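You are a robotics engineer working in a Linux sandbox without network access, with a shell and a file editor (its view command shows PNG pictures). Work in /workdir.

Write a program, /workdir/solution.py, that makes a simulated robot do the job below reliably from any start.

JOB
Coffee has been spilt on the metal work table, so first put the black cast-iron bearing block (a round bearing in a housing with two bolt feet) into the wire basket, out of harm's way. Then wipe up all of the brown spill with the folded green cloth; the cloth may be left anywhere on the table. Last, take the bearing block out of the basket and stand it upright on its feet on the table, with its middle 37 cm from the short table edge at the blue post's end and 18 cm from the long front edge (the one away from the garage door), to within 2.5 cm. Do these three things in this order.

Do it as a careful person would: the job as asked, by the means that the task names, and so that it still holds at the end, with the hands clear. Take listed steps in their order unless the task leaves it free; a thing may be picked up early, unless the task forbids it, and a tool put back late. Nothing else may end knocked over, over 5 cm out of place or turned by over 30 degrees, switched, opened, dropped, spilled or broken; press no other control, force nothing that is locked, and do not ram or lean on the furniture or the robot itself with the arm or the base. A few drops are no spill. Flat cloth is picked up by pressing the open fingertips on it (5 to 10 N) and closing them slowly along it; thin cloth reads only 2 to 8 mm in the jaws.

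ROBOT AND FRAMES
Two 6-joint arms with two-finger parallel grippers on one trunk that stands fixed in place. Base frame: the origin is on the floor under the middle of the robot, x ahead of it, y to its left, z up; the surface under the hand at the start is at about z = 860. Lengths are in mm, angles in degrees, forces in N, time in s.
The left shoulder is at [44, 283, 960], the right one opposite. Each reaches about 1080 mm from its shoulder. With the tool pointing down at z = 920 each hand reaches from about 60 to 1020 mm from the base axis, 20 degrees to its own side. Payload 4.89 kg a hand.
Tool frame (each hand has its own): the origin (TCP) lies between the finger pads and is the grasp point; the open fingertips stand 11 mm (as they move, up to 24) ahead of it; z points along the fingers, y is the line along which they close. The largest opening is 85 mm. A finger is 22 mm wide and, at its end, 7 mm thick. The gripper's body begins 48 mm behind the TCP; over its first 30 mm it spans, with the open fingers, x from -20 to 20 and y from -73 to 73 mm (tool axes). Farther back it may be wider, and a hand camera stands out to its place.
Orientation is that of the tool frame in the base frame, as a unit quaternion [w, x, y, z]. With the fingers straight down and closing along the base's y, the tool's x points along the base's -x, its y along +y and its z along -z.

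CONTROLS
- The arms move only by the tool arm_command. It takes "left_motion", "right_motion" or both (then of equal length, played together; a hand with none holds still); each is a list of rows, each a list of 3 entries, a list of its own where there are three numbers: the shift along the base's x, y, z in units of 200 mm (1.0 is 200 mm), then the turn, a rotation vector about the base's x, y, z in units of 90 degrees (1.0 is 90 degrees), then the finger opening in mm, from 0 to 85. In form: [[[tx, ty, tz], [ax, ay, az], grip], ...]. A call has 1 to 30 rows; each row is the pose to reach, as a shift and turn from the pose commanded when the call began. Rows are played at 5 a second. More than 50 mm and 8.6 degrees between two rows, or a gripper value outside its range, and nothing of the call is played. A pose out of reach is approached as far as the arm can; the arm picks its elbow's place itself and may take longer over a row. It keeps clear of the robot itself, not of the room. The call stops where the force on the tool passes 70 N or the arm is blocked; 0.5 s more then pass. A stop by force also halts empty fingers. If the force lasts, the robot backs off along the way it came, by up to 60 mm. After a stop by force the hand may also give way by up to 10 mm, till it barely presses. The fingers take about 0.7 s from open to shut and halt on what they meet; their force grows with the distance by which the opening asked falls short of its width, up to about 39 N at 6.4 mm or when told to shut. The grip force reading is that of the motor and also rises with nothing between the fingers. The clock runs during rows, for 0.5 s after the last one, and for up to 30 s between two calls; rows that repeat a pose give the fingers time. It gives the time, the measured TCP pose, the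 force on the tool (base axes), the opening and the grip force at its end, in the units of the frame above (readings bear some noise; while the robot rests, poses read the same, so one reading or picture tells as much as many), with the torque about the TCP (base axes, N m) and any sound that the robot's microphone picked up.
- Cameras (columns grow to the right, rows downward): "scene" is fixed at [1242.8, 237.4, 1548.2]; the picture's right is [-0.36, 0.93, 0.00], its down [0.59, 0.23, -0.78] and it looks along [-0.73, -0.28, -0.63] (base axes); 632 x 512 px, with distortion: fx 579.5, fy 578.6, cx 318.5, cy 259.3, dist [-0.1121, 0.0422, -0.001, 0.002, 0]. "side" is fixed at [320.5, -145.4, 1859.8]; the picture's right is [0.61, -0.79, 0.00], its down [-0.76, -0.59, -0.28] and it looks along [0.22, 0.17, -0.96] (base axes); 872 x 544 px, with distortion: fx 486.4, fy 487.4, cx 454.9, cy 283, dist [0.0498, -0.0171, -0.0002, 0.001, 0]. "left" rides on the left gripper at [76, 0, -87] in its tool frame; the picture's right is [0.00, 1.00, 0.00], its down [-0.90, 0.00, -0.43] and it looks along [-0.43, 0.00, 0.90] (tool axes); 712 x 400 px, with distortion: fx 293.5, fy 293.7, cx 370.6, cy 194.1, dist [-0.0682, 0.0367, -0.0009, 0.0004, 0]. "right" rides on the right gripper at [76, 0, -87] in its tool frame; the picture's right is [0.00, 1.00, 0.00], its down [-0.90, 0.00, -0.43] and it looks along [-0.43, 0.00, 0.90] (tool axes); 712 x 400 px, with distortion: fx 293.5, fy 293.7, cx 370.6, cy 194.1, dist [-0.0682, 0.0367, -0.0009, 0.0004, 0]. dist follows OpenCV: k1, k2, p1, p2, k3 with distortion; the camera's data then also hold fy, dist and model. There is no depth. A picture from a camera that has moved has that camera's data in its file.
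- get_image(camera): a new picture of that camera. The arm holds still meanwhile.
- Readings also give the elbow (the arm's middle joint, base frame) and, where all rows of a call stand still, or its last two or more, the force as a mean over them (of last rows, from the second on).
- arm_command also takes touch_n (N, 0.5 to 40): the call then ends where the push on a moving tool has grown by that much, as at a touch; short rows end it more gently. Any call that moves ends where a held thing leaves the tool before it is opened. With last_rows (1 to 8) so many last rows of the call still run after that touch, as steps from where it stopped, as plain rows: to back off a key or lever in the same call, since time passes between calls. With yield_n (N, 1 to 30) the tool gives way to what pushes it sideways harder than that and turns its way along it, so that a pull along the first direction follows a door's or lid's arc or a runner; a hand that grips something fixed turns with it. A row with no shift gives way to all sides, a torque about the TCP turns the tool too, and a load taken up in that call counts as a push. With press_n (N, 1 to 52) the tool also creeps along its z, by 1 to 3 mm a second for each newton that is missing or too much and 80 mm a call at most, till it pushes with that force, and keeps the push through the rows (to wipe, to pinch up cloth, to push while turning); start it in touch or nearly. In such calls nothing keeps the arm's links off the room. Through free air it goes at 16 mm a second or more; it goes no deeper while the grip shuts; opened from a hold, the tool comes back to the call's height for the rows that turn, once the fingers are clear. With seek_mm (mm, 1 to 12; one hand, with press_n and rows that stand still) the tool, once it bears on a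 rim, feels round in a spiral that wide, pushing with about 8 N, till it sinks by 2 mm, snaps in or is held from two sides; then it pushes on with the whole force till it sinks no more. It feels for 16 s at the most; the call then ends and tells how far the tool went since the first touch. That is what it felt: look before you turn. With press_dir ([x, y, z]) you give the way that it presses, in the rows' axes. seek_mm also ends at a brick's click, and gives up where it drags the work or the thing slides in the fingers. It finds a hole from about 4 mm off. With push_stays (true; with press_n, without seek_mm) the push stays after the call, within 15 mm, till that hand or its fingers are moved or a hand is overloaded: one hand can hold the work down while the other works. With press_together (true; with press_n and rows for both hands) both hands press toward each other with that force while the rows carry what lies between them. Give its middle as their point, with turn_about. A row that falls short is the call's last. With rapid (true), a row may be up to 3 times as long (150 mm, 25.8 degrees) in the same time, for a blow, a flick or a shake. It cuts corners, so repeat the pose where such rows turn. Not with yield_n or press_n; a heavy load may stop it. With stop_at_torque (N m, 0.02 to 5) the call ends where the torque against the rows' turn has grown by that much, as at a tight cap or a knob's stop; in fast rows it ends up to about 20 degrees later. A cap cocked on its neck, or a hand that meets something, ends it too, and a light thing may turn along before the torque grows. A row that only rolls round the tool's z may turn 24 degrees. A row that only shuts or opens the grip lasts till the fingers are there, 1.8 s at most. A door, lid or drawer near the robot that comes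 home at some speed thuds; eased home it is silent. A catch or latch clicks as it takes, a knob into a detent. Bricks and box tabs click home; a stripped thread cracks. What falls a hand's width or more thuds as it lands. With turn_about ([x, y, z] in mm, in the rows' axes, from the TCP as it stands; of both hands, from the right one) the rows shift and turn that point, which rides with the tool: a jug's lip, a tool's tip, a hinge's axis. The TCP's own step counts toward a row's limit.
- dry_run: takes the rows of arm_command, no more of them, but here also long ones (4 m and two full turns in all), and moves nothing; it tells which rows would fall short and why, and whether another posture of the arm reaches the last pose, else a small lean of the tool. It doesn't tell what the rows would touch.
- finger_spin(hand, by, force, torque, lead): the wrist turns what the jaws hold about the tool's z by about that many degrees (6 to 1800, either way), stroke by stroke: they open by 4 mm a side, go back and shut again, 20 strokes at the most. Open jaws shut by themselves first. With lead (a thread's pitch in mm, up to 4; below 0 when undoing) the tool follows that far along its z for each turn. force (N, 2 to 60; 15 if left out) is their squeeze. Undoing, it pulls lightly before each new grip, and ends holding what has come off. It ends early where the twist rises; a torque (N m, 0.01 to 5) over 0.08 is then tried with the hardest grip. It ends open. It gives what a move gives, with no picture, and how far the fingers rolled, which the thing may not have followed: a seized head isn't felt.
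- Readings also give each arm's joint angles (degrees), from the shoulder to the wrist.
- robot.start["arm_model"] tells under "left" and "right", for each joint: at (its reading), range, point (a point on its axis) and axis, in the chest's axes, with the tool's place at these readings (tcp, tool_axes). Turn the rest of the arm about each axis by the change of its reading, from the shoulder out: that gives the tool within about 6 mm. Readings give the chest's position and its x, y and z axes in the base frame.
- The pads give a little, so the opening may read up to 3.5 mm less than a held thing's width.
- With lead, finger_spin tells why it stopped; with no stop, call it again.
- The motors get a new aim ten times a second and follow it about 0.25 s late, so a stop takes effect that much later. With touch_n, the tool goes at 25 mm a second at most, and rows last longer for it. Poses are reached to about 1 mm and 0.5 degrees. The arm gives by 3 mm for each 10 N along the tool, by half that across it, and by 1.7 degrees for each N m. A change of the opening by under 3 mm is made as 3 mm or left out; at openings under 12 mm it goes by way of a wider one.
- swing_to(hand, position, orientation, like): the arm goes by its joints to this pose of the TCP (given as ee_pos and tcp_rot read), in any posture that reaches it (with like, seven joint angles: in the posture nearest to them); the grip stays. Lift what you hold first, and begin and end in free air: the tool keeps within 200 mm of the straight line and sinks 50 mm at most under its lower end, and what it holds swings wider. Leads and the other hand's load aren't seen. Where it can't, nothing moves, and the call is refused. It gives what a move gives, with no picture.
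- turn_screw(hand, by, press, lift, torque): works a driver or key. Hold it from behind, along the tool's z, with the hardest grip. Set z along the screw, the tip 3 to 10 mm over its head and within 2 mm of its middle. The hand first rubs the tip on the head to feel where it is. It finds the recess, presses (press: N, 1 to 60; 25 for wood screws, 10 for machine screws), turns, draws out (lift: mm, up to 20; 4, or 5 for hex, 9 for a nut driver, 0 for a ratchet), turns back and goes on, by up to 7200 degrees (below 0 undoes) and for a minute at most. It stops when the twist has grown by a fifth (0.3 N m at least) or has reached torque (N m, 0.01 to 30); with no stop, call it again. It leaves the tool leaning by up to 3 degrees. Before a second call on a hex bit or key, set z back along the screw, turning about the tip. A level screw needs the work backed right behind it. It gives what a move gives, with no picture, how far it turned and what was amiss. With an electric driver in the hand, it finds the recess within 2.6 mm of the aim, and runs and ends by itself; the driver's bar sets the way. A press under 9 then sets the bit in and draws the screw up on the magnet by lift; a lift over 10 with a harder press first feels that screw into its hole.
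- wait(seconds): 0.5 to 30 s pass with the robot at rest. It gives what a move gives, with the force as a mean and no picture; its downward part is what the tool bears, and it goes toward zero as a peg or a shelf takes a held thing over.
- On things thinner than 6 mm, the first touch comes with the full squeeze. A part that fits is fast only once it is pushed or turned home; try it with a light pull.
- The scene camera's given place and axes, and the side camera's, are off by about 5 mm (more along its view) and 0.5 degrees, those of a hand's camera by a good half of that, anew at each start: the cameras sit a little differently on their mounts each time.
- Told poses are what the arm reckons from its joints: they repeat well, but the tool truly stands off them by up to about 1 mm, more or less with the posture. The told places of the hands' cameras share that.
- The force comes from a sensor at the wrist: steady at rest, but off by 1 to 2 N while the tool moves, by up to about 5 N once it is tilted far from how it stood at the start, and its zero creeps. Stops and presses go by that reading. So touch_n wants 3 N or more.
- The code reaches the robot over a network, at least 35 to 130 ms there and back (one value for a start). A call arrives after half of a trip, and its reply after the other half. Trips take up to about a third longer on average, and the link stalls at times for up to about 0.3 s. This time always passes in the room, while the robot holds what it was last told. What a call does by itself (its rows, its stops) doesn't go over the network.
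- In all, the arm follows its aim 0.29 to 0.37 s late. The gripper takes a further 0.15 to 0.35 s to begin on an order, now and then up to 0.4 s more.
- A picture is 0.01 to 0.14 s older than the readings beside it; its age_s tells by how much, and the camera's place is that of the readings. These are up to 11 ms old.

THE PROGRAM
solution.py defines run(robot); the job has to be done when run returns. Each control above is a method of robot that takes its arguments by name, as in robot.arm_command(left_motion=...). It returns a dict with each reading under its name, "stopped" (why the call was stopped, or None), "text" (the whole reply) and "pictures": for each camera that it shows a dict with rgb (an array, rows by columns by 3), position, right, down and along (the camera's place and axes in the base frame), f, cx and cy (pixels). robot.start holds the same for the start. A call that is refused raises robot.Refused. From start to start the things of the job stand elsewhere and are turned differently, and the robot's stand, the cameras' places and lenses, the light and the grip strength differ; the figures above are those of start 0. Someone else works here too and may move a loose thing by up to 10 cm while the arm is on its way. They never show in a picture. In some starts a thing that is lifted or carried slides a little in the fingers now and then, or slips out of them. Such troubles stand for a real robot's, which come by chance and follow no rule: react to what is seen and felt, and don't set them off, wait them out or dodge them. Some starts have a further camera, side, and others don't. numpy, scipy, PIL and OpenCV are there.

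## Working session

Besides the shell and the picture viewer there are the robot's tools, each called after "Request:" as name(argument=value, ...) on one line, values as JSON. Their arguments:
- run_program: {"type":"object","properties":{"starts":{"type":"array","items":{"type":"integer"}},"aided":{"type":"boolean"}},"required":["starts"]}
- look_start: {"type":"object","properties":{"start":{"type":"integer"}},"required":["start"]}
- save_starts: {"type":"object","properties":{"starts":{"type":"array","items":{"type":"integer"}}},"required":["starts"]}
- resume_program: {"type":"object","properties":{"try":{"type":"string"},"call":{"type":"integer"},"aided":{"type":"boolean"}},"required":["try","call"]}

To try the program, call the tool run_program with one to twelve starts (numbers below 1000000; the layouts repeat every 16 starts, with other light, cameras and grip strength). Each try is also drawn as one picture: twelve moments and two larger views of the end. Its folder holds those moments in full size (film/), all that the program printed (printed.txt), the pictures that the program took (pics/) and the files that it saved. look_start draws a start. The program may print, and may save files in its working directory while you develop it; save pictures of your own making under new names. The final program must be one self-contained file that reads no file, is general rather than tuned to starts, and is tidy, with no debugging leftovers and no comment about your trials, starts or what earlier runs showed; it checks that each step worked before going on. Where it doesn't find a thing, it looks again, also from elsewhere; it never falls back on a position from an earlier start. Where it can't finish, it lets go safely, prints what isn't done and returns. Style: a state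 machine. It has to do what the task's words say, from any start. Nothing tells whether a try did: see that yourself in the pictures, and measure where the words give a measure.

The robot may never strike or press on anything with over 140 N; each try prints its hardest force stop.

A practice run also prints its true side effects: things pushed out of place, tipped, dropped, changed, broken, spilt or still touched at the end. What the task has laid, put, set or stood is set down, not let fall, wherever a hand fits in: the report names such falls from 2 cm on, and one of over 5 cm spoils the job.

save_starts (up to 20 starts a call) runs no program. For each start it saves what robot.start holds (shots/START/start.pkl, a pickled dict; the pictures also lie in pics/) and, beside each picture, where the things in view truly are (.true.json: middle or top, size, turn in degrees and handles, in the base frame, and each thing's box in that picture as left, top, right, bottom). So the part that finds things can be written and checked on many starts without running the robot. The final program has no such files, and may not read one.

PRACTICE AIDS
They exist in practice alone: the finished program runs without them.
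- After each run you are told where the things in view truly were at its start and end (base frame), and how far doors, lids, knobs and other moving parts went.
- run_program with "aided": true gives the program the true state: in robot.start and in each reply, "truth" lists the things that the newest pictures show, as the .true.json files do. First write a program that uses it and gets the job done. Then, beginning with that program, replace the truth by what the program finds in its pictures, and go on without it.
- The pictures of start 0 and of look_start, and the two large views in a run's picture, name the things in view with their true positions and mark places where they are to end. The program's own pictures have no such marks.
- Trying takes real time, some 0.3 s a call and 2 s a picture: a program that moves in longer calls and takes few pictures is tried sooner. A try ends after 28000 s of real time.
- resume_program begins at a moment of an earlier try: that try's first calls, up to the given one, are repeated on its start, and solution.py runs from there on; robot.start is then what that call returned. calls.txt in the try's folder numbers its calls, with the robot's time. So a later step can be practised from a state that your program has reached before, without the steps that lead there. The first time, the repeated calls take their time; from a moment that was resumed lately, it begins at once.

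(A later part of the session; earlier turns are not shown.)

View /workdir/v/a.png

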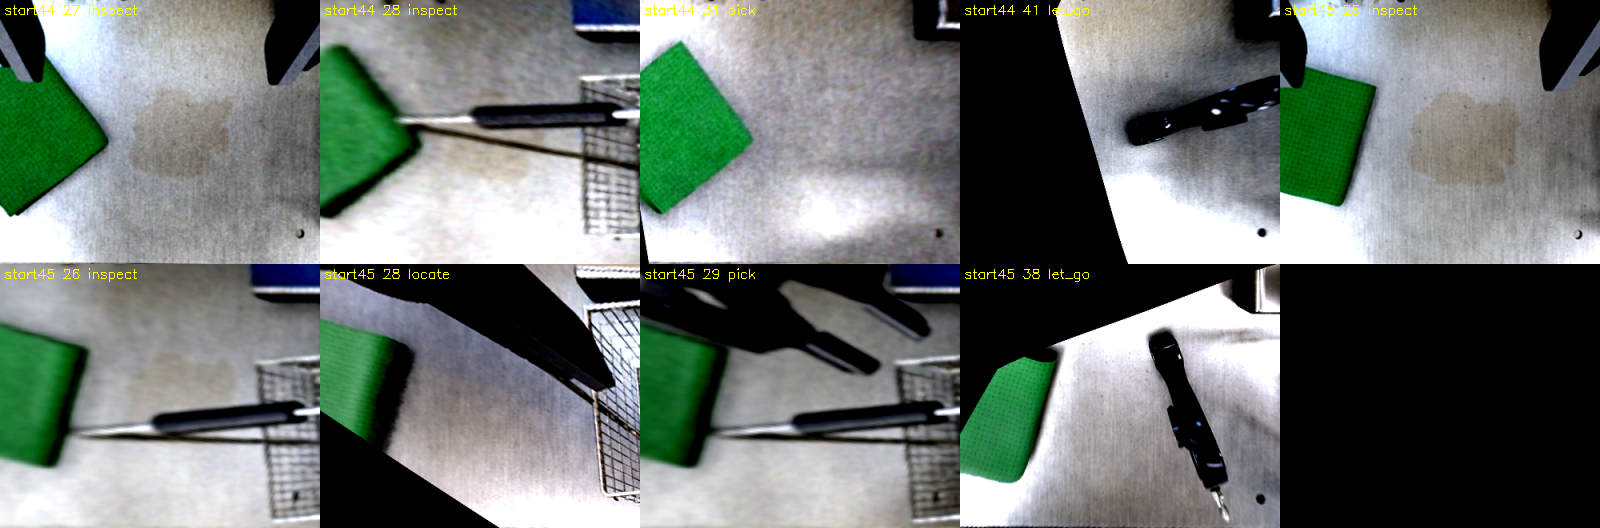

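```bash
cd /workdir && cat build.sh && wc -l src/*.py && cat src/f_job.py
```

```text
#!/bin/bash
cd /workdir
python3 - "$@" <<'P'
import glob,sys
parts=[open(f).read().strip('\n') for f in sorted(glob.glob('src/[a-y]_*.py'))]
s='\n\n\n'.join(parts)+'\n'
if len(sys.argv)>1:
    import re
    s+=open('src/z_dev.py').read()
    s=s.replace("import cv2\n","import cv2\nimport builtins\n_LOG=open('log.txt','w')\ndef print(*a):\n    builtins.print(*a,file=_LOG,flush=True)\n    if a and str(a[0]).startswith(('Done','Not done','Trace')): builtins.print(*a)\n",1)
    for f in sys.argv[2:]: s+=open(f).read()
open('solution.py','w').write(s)
P
python3 -m py_compile solution.py
  176 src/a_base.py
  165 src/b_view.py
  203 src/c_find.py
  373 src/d_plan.py
   82 src/e_body.py
  383 src/f_job.py
   58 src/z_dev.py
 1440 total
# ---------------------------------------------------------------- the job

PARKED = {"right": camera_pose([480, -640, 1340], 75, 48), "left": camera_pose([470, 480, 1320], -80, 60)}
SURVEYS = [("right", (530, -380, 1400), 14), ("right", (540, -170, 1380), 12),
           ("left", (600, 90, 1280), 14), ("left", (560, 260, 1330), 8)]
SURVEY_SHIFTS = np.array([(0, 0, 0), (-50, -60, 10), (30, 50, -30)])
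TASKS = ["put the bearing block into the basket", "wipe up the spill", "stand the bearing block on its spot"]
STOW, WIPE, STAND = range(3)
CARRY_SPEED = 110.0
SURE_BLOCK, LIKELY_BLOCK, SURE_BASKET, LIKELY_BASKET = 0.55, 0.45, 0.55, 0.5


def other(hand):
    return HANDS[1 - HANDS.index(hand)]


class Job:
    """The state machine. Each state is a method that checks its own result and returns the next state."""

    def __init__(self, robot):
        self.robot, self.body = robot, Body(robot)
        self.task = STOW
        self.room = None
        self.block = None       # the block's pose, where it is known
        self.hints = []         # places to look for it
        self.set_down = False   # whether it was last left by a gentle touch
        self.grasp = None       # the planned hold
        self.hold = None        # the tool's real pose in the block's frame, while it is held
        self.way = []           # the block's poses still to go through
        self.unloaded = 0.0     # the force reading before the block was lifted
        self.righting = False   # whether the grasp is to stand a lying block up
        self.surveyed = False   # whether the room is still as the last survey found it
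        self.surveys = 0

    def run(self):
        state, visits = self.survey, {}
        limits = {self.survey: 10, self.recover: 10, self.wipe: 8}
        while state is not None:
            visits[state] = visits.get(state, 0) + 1
            if visits[state] > limits.get(state, 40):
                state = self.give_up
            try:
                state = state()
            except (Setback, self.robot.Refused) as setback:
                print(f"{state.__name__}: {setback}")
                state = None if state == self.give_up else self.recover

    # ------------------------------------------------------------ getting about

    def travel(self, hand, target):
        """Brings an empty hand to a pose, the other one being out of the way."""
        body = self.body
        for mover, aim in ((other(hand), PARKED[other(hand)]), (hand, target)):
            now = body.tool(mover)
            if distance(now, aim) < 5 and angle(now, aim) < 2:
                continue
            way = [aim] if self.room is None else free_way(
                self.room, body.arms[mover], now, aim, body.width(mover), self.block, body.trails[mover])
            if way is None:
                raise Setback(f"no free way for the {mover} hand")
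            for corner in way:
                body.go(mover, corner)

    def look(self, hand):
        """A view for finding the block, with other black things masked out."""
        return self.body.look(hand).behind(self.room.black_parts())

    def look_at(self, spot, wish):
        """A close view of a spot from a free place with a clear sight; wish(yaw, pitch) adds to a view's cost."""
        options = [(hand, yaw, pitch, far) for hand in HANDS for yaw in range(-180, 180, 20)
                   for pitch in (10, 25, 40) for far in (260, 330, 400)]
        costs = []
        for hand, yaw, pitch, far in options:
            tool = aimed_pose(spot, far, yaw, pitch)
            sight = np.linspace(apply(tool, [CAMERA_AT])[0], spot, 30)
            free = self.room.hand_room(self.body.arms[hand], tool[None], 85)[0]
            hidden = 12 * max(0, 35 - self.room.gap(sight[sight[:, 2] > TABLE_Z + 110]).min())
            effort = 0.25 * distance(self.body.tool(hand), tool) + 0.5 * angle(self.body.tool(hand), tool)
            costs.append(far + hidden + effort + wish(yaw, pitch) if free > 30 else np.inf)
        if np.isinf(min(costs)):
            raise Setback("no place to look from")
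        hand, yaw, pitch, far = options[int(np.argmin(costs))]
        self.travel(hand, aimed_pose(spot, far, yaw, pitch))
        return self.look(hand), yaw

    def basket_moved(self, view):
        """Whether a view shows the basket clearly elsewhere than it was; if so, its new place is noted."""
        known = self.room.basket
        basket, score = refine(known, basket_judge([view]), (6, 6, 0, 0, 0, 3), 8)
        if score < LIKELY_BASKET:
            basket, score = find_basket([view], self.room.table)
        turned = abs(np.sin(np.radians(heading(basket[:3, 0]) - heading(known[:3, 0]))))
        doubt = 0.025 * np.linalg.norm(view.place - known[:3, 3])
        if score > LIKELY_BASKET and max(distance(basket, known), BAIL_HALF * turned) > doubt:
            self.room.basket, self.surveyed = basket, False
        return not self.surveyed

    def ground(self, point):
        return float(self.room.ground(point))

    # ------------------------------------------------------------ finding things

    def survey(self):
        """Looks over the table from above, each time from somewhat other places."""
        if self.room is None:
            for hand in HANDS:
                tool = self.body.tool(hand)
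                self.body.go(hand, shifted(tool, max(0, 1200 - tool[2, 3]) * UP))
        shift = SURVEY_SHIFTS[self.surveys % len(SURVEY_SHIFTS)]
        self.surveys += 1
        views = []
        for hand, place, pitch in SURVEYS:
            self.travel(hand, camera_pose(place + shift, 0, pitch))
            self.body.grip(hand, 85)
            views.append(self.body.look(hand))
        table = find_table(views) if self.room is None else self.room.table
        if table is None:
            return self.survey
        basket, score = find_basket(views, table)
        cloths = [cloth for cloth in (find_cloth(view, table) for view in views[::-1]) if cloth is not None]
        if score < SURE_BASKET or not cloths:
            return self.survey
        self.room, self.surveyed = Room(table, basket, cloths[0]), True
        self.room.spill = self.room.bare(find_spill(views[2], table))
        views = [view.behind(self.room.black_parts()) for view in views]
        grid = level_grid(table, np.arange(0, 560, 4.0), np.arange(-1000, 0, 4.0), TABLE_Z + 25)
        fits = [search_block([view for view in views if view.sees(dark)] or views, dark, self.ground(dark))
                for dark in dark_spots(views, grid, 8)]
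        self.hints = [fit[0][:3, 3] for fit in sorted(fits, key=lambda fit: -fit[1])[:3]]
        return self.wipe if self.task == WIPE else self.locate

    def locate(self):
        """Looks closely, from two sides, where the block is thought to be."""
        if not self.hints:
            return self.survey
        spot = self.hints.pop(0)
        first, first_yaw = self.look_at(spot, lambda yaw, pitch: 2 * abs(pitch - 25))
        steps = np.arange(-160, 161, 4.0)
        darks = dark_spots([first], level_grid(pose(spot), steps, steps, TABLE_Z + 25), 4)
        block, score = max((search_block([first], dark, self.ground(dark)) for dark in darks),
                           key=lambda fit: fit[1], default=(None, 0))
        if score < LIKELY_BLOCK:
            return self.locate
        axis = heading(block[:3, 0])
        second, _ = self.look_at(block[:3, 3], lambda yaw, pitch: 4 * (40 - pitch) + 150 * abs(
            np.sin(np.radians(yaw - axis))) + 200 * max(0, np.cos(np.radians(yaw - first_yaw)) - 0.4))
        block, score = search_block([first, second], block[:3, 3], self.ground(block[:3, 3]))
        if score < SURE_BLOCK:
            return self.locate
        self.block = block
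        return self.choose

    # ------------------------------------------------------------ moving the block

    def choose(self):
        """Judges where the block is, and plans its next move."""
        room, block, arms = self.room, self.block, self.body.arms
        self.hints = [block[:3, 3]]
        stowed = self.task == STOW and room.in_basket(block)
        if stowed and self.set_down:
            self.task = WIPE
            return self.wipe
        if self.task == STAND and stands(block, 8) and np.linalg.norm((block[:3, 3] - room.spot)[:2]) < 9:
            return self.finish
        rooms = {hand: righting_room(room, arms, hand, block[None])[0] for hand in HANDS} if lies(block) else {}
        self.righting = max(rooms.values(), default=0) > 4
        if self.righting:
            self.grasp = righting_grasp(max(rooms, key=rooms.get), block)
            return self.pick
        for leans in ((40,), (25, 10), (52, -15)):
            if self.plan_way(grasps_of(block, leans), self.goal_cost):
                return self.pick
        if stowed:
            self.task = WIPE
            return self.wipe
        raise Setback("found no way to move the block")

    def goal_cost(self, rests):
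        """How good resting poses are for the present task; a lying block first goes where it can be stood up."""
        room, centres = self.room, rests[:, :3, 3]
        if self.task == STOW and (not lies(self.block) or room.in_basket(self.block)):
            off_middle = np.linalg.norm((centres - room.basket[:3, 3])[:, :2], axis=1)
            return np.where(room.in_basket(rests), 3 * off_middle, np.inf)
        if not lies(self.block):
            miss = np.linalg.norm((centres - room.spot)[:, :2], axis=1)
            return np.where(miss < 0.75 * STEP, miss, np.inf)
        free, places = np.zeros(len(rests)), room.harbours(rests)
        for hand in HANDS:
            free[places] = np.maximum(free[places], in_chunks(
                lambda part: righting_room(room, self.body.arms, hand, part), rests[places]))
        return 300 * tightness(free, 8, 16)

    def plan_way(self, grasps, goal_cost):
        planner = CarryPlanner(self.room, self.body.arms, self.block, grasps, held=self.hold is not None)
        plan = planner.plan(goal_cost)
        if plan is None:
            return False
        self.grasp, way = plan
        if self.task == STAND and np.linalg.norm((way[-1, :3, 3] - self.room.spot)[:2]) < STEP:
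            way[-1, :2, 3] = self.room.spot[:2]
        self.way = planner.straightened(self.grasp, way)
        return True

    def pick(self):
        """Comes up to the block, looking on the way whether it is still there, and grips it."""
        body, grasp, hand, planned = self.body, self.grasp, self.grasp.hand, self.block
        standoff = backed(planned @ grasp.tool, STANDOFF)
        self.travel(hand, standoff)
        body.grip(hand, grasp.opening)
        self.unloaded = body.lift_force(hand)
        if self.room.wall_gap(planned[:3, 3]) < 120 and self.basket_moved(body.look(other(hand))):
            return self.survey
        for back, speed, guard in ((55, 80, {}), (0, 25, {"touch_n": 6})):
            block, score = settle_block([self.look(hand)], self.block, self.ground(self.block[:3, 3]))
            arrived = score > LIKELY_BLOCK and distance(block, planned) < 12 and angle(block, planned) < 14
            if arrived:
                self.block = block
                body.move(hand, backed(block @ grasp.tool, back), speed, **guard)
                arrived = distance(body.tool(hand), backed(block @ grasp.tool, back)) < 6
            if not arrived:
                body.go(hand, standoff, 100)
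                return self.locate
        body.grip(hand, 0)
        self.hold, self.set_down = np.linalg.inv(self.block) @ body.tool(hand), False
        if abs(body.width(hand) - grasp.width) > 5:
            return self.let_go
        return self.stand_up if self.righting else self.carry

    def carry(self):
        """Takes the block along its way leg by leg, watching the basket and how the block sits in the fingers."""
        body, hand = self.body, self.grasp.hand
        while self.way:
            before, start = self.block, body.tool(hand)
            stopped = body.move(hand, self.way.pop(0) @ self.grasp.tool, CARRY_SPEED)
            self.block = body.tool(hand) @ np.linalg.inv(self.hold)
            self.hints = [(before[:3, 3] + 2 * self.block[:3, 3]) / 3]
            loose = abs(body.width(hand) - self.grasp.width) > 5
            borne = self.unloaded - body.lift_force(hand) > 2.5
            if body.width(hand) < 15 or (loose and not borne):
                return self.let_go
            if stopped or not borne:
                body.move(hand, start, CARRY_SPEED)
                self.block, self.surveyed = body.tool(hand) @ np.linalg.inv(self.hold), False
            block, score = held_block(self.look(hand), body.tool(hand), self.block)
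            if score > LIKELY_BLOCK:
                self.block, self.hold = block, np.linalg.inv(block) @ body.tool(hand)
            slid = distance(self.hold, self.grasp.tool) > 8 or angle(self.hold, self.grasp.tool) > 9
            entering = self.task == STOW and self.way and not self.room.in_basket(self.block)
            if entering and self.surveyed and self.basket_moved(body.look(other(hand))):
                return self.replan
            if slid or loose or stopped or not borne:
                return self.replan
        return self.put_down

    def replan(self):
        """Plans anew with the hold as it is now: to the goal if that is near, else to a place to grip again."""
        room = self.room

        def cost(rests):
            pause = np.where(room.harbours(rests) | (room.in_basket(rests) & room.in_basket(self.block)), 400, np.inf)
            return np.minimum(pause, self.goal_cost(rests)) if self.surveyed else pause

        self.grasp = Grasp(self.grasp.hand, self.hold, self.body.width(self.grasp.hand), self.grasp.opening)
        self.plan_way([self.grasp], cost)
        return self.carry

    def put_down(self):
        """Lowers the block till the table or the basket's floor takes its weight."""
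        body, hand = self.body, self.grasp.hand
        tool = body.tool(hand)
        height = apply(self.block, BLOCK_CORNERS)[:, 2].min() - self.ground(self.block[:3, 3])
        if height > 10:
            body.move(hand, shifted(tool, (7 - height) * UP), 60)
        self.set_down = bool(body.move(hand, shifted(tool, -(height + 12) * UP), 10, touch_n=4))
        self.set_down = self.set_down and body.width(hand) > 15
        self.block = body.tool(hand) @ np.linalg.inv(self.hold)
        self.hints = [self.block[:3, 3]]
        return self.let_go

    def stand_up(self):
        """Rolls a lying block onto its feet."""
        body, hand = self.body, self.grasp.hand
        tools = [step[0] @ self.hold for step in righting_way(self.block[None])]
        self.set_down = not body.play(hand, along_way(tools, 8.0, 5.0)[1:])
        self.block = body.tool(hand) @ np.linalg.inv(self.hold)
        self.hints = [self.block[:3, 3]]
        return self.let_go

    def let_go(self):
        """Opens the fingers, draws back along them and sees how the block was left."""
        body, hand = self.body, self.grasp.hand
        self.hold = None
        body.grip(hand, self.grasp.opening)
        backs = np.array([backed(body.tool(hand), back) for back in np.linspace(10, STANDOFF, 13)])
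        rooms = self.room.hand_room(body.arms[hand], backs, self.grasp.opening)
        free = np.cumprod(rooms > min(2, rooms[0] - 2)).sum()
        body.go(hand, backs[free - 1], 100)
        block, score = settle_block([self.look(hand)], self.block, self.ground(self.block[:3, 3]))
        self.set_down = self.set_down and distance(block, self.block) < 20
        self.block = block if self.set_down and score > SURE_BLOCK and not self.righting else None
        if not self.surveyed or (not self.set_down and self.room.wall_gap(block[:3, 3]) < 100):
            return self.survey
        return self.locate if self.block is None else self.choose

    # ------------------------------------------------------------ wiping

    def cloth_place(self, wish):
        """The place nearest to a wished one where the cloth lies on the table and touches nothing."""
        room = self.room
        places = wish + lattice(120, 6)
        pad = box(np.linspace(-1, 1, 7), np.linspace(-1, 1, 7), [0]) * [*CLOTH_HALF, 0] @ room.cloth[:3, :3].T
        points = places[:, None] + pad
        free = np.minimum.reduce([room.wall_gap(points) - 20, room.crowd_gap(points) - 15, room.edge_gap(points)])
        return places[np.argmax(np.minimum(free.min(1), 0))]

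    def wipe(self):
        """Presses the fingertips on the cloth and slides it to the spill, round over it and away again."""
        body, room = self.body, self.room
        if len(room.spill) == 0:
            return self.inspect
        middle = (room.spill.max(0) + room.spill.min(0)) / 2
        over = pose(UP * (CLOTH_HEIGHT + tip_reach(85)), tool_turn(0, 0))
        ends = shifted(over, np.array([middle, room.cloth[:3, 3]]))
        hand = "left" if body.arms["left"].solve(ends)[0].min() > 20 else "right"
        self.travel(hand, shifted(over, room.cloth[:3, 3] + 150 * UP))
        body.grip(hand, 85)
        for height in (60, 12):
            cloth = find_cloth(body.look(hand), room.table)
            if cloth is None:
                return self.survey
            room.cloth = cloth
            body.go(hand, shifted(over, cloth[:3, 3] + height * UP), 120)
        if body.move(hand, shifted(over, room.cloth[:3, 3] - 10 * UP), 15, touch_n=5):
            circle = [middle + 32 * turn(yaw * UP)[0] for yaw in range(-90, 631, 30)]
            aside = apply(room.table, [[170, -115, 0]])[0]
            corners = [shifted(over, self.cloth_place(place)) for place in [middle] + circle + [middle, aside]]
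            strokes = along_way([body.tool(hand)] + corners, 18.0)[1:]
            for first in range(0, len(strokes), 28):
                rows = np.concatenate([[body.tool(hand)] * 2, strokes[first:first + 28]])
                rows[:, 2, 3] = rows[0, 2, 3]
                if body.play(hand, rows, press_n=11):
                    break
            room.cloth = pose([*body.tool(hand)[:2, 3], TABLE_Z], room.cloth[:3, :3])
        body.go(hand, shifted(body.tool(hand), 150 * UP))
        return self.inspect

    def inspect(self):
        """Looks for what is left of the spill, and at the cloth and the basket."""
        room = self.room
        middle = room.spill.mean(0) if len(room.spill) else room.spot
        self.travel("left", camera_pose([middle[0] - 60, middle[1] + 30, 1260], 0, 8))
        view = self.body.look("left")
        cloth = find_cloth(view, room.table)
        if cloth is None:
            return self.survey
        room.cloth = cloth
        room.spill = room.bare(find_spill(view, room.table))
        if len(room.spill):
            return self.wipe
        self.task = STAND
        return self.survey if self.basket_moved(self.body.look("right")) else self.locate

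    # ------------------------------------------------------------ ending

    def recover(self):
        """After a setback: puts down what is held and looks at everything anew."""
        return self.survey if self.hold is None else self.put_down

    def finish(self):
        self.task = len(TASKS)
        self.travel("left", PARKED["left"])
        print("Done.")

    def give_up(self):
        print("Not done: " + "; ".join(TASKS[self.task:]))
        if self.hold is not None:
            self.put_down()
            self.let_go()
        self.travel("left", PARKED["left"])


def run(robot):
    Job(robot).run()
```

```bash
cd /workdir && cat src/e_body.py src/z_dev.py
```

```text
# ---------------------------------------------------------------- moving and looking

class Setback(Exception):
    """A step didn't come out as it should."""


class Body:
    """The robot's latest readings, its moves and its cameras."""

    def __init__(self, robot):
        self.robot, self.reading = robot, robot.start
        self.arms = {hand: Arm(robot.start, hand) for hand in HANDS}
        self.openings = dict.fromkeys(HANDS, 85.0)
        self.mounts = {hand: [] for hand in HANDS}
        self.trails = {hand: [] for hand in HANDS}

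    def tool(self, hand):
        w, x, y, z = self.reading[hand + "_tcp_rot"]
        return pose(self.reading[hand + "_ee_pos"], Rotation.from_quat([x, y, z, w]).as_matrix())

    def width(self, hand):
        return float(np.clip(self.reading[hand + "_gripper_width"], 0, 85))

    def lift_force(self, hand):
        return float(self.reading[hand + "_contact_force"][2])

    def play(self, hand, poses, **options):
        """Runs through poses, one to a row, and tells why the robot stopped, if it did."""
        for first in range(0, len(poses), 30):
            now = self.tool(hand)
            rows = [[((aim[:3, 3] - now[:3, 3]) / 200).tolist(), (turn_between(now, aim) / 90).tolist(),
                     self.openings[hand]] for aim in poses[first:first + 30]]
            self.reading = self.robot.arm_command(**{hand + "_motion": rows}, **options)
            if self.reading["stopped"]:
                break
        return self.reading["stopped"]

    def move(self, hand, target, speed=200.0, **options):
        """Goes straight to a pose, easing in and out."""
        start = self.tool(hand)
        self.trails[hand] = self.trails[hand][-5:] + [start]
        rows = max(distance(start, target) / (speed / 5), angle(start, target) / min(speed / 20, 7.5))
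        count = int(np.ceil(rows)) + (0 if options else 2)
        paces = np.minimum(np.minimum(np.arange(count) + 1, count - np.arange(count)), 1 if options else 3)
        share = (np.cumsum(paces) / paces.sum())[:, None]
        poses = varied(start, share * np.r_[target[:3, 3] - start[:3, 3], turn_between(start, target)])
        return self.play(hand, poses, **options)

    def go(self, hand, target, speed=200.0):
        """A move through free air, which has to arrive."""
        for _ in range(2):
            stopped = self.move(hand, target, speed)
            if stopped:
                raise Setback(f"the {hand} hand was stopped: {stopped}")
            if distance(self.tool(hand), target) < 8:
                return
        raise Setback(f"the {hand} hand didn't arrive")

    def grip(self, hand, opening):
        if opening != self.openings[hand]:
            self.openings[hand] = float(opening)
            self.play(hand, [self.tool(hand)] * 6)

    def balls(self, camera):
        """Both arms as balls that hide things from a camera."""
        balls = []
        for hand in HANDS:
            tool, own = self.tool(hand), hand == camera
            parts = np.vstack([finger_balls(self.width(hand)), palm_balls(self.width(hand))])
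            parts = parts[parts[:, 0] < 45] if own else parts
            links = self.arms[hand].solve(tool)[2]
            balls += [np.column_stack([apply(tool, parts[:, :3]), parts[:, 3] + (2 if own else 15)]),
                      np.column_stack([links, np.full(len(links), ARM_RADIUS + 15)])]
        return np.vstack(balls)

    def look(self, camera):
        picture = self.robot.get_image(camera=camera)["pictures"][camera]
        tool, known = self.tool(camera), self.mounts[camera]
        if len(known) < 3 and self.width(camera) > 80:
            error = mount_error(picture, tool, self.width(camera))
            known += [] if error is None else [error]
        return View(picture, tool[:3, :3] @ np.median(known or [np.zeros(3)], 0)).behind(self.balls(camera))


# ================= development shim
import pickle, time, traceback, os
_look, _play, _run = Body.look, Body.play, Job.run
_N = [0]; JOB = [None]
def _fmt(T): return '%s yaw %.0f tilt %.0f roll %.0f' % (np.round(T[:3, 3]).astype(int), heading(T[:3, 0]), np.degrees(np.arccos(np.clip(T[2, 2], -1, 1))), np.degrees(np.arcsin(np.clip(T[2,1],-1,1))))
class _Tap:
    def __init__(s, r): s.r = r; s.start = r.start; s.Refused = r.Refused; s.last = None
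    def arm_command(s, **k): return s.r.arm_command(**k)
    def get_image(s, **k):
        s.last = s.r.get_image(**k); return s.last
def look(self, camera):
    v = _look(self, camera); r = self.robot.last; p = dict(r['pictures'][camera]); j = JOB[0]
    p['position'] = v.place; p['rgb'] = cv2.imencode('.png', p['rgb'])[1]
    tr = {t['name'][:5]: t for t in r.get('truth', []) if 'centre' in t}
    pickle.dump(dict(pic=p, balls=self.balls(camera), cam=camera, tool=self.tool(camera) if camera in HANDS else None, truth=tr, block=j.block, hold=j.hold,
                     room=None if j.room is None else dict(j.room.__dict__), state=j.state), open('L%03d.pkl' % _N[0], 'wb'))
    print('   look %d %s' % (_N[0], camera), *['%s %s y%s t%s' % (k, [round(a) for a in tr[k]['centre']], tr[k].get('yaw'), tr[k].get('tilt')) for k in ('black', 'wire ', 'folde') if k in tr])
    _N[0] += 1
    return v
def play(self, hand, poses, **o):
    s = _play(self, hand, poses, **o); T = self.tool(hand)
    print('   t%.1f %s n%d %s yaw %.0f err %.1f w %.1f f %s %s %s %s' % (self.reading['clock'], hand[0], len(poses), np.round(T[:3, 3]).astype(int), heading(-T[:3, 0] + T[:3, 2]), distance(T, poses[-1]), self.width(hand), self.reading[hand + '_contact_force'], o or '', (s or '')[:40], self.reading.get('sound') or ''))
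    return s
Body.look, Body.play = look, play
def _wrap(name):
    f = globals()[name]
    def g(*a, **k):
        r = f(*a, **k)
        if JOB[0].state != 'survey' and not _DEPTH[0] or name == 'find_basket':
            print('      %s' % name, _fmt(r[0]), '%.2f' % r[1])
        return r
    def h(*a, **k):
        _DEPTH[0] += 1
        try: r = f(*a, **k)
        finally: _DEPTH[0] -= 1
        if not _DEPTH[0] and r[0] is not None: print('      %s' % name, _fmt(r[0]), '%.2f' % r[1])
        return r
    globals()[name] = h
_DEPTH = [0]
for _n in ('search_block', 'settle_block', 'held_block', 'find_basket', 'settle_basket'): _wrap(_n)
def _state(name):
    f = getattr(Job, name)
    def g(self):
        self.state = name; print('== %s (task %d)' % (name, self.task))
        r = f(self)
        if name == 'replan' or (name == 'choose' and r == self.pick and not self.righting): print('      way', self.grasp.hand, *['(%d,%d,%d|%d)' % (*w[:3, 3], heading((w @ self.grasp.tool)[:3, 2])) for w in self.way])
        if name in ('survey', 'inspect') and self.room is not None: print('      table', self.room.table[:2, 3].round(), 'spot', self.room.spot[:2].round(), 'cloth', _fmt(self.room.cloth), 'spill', len(self.room.spill), self.room.spill.mean(0).round() if len(self.room.spill) else '')
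        return r
    g.__name__ = name
    setattr(Job, name, g)
for _n in [n for n in ('survey locate choose pick carry put_down let_go wipe inspect recover finish give_up stand_up replan').split() if hasattr(Job, n)]: _state(_n)
def run(robot):
    JOB[0] = j = Job(_Tap(robot)); j.state = ''
    if 'HOOK' in globals(): HOOK(j)
    try: j.run()
    except Exception: print(traceback.format_exc())
```

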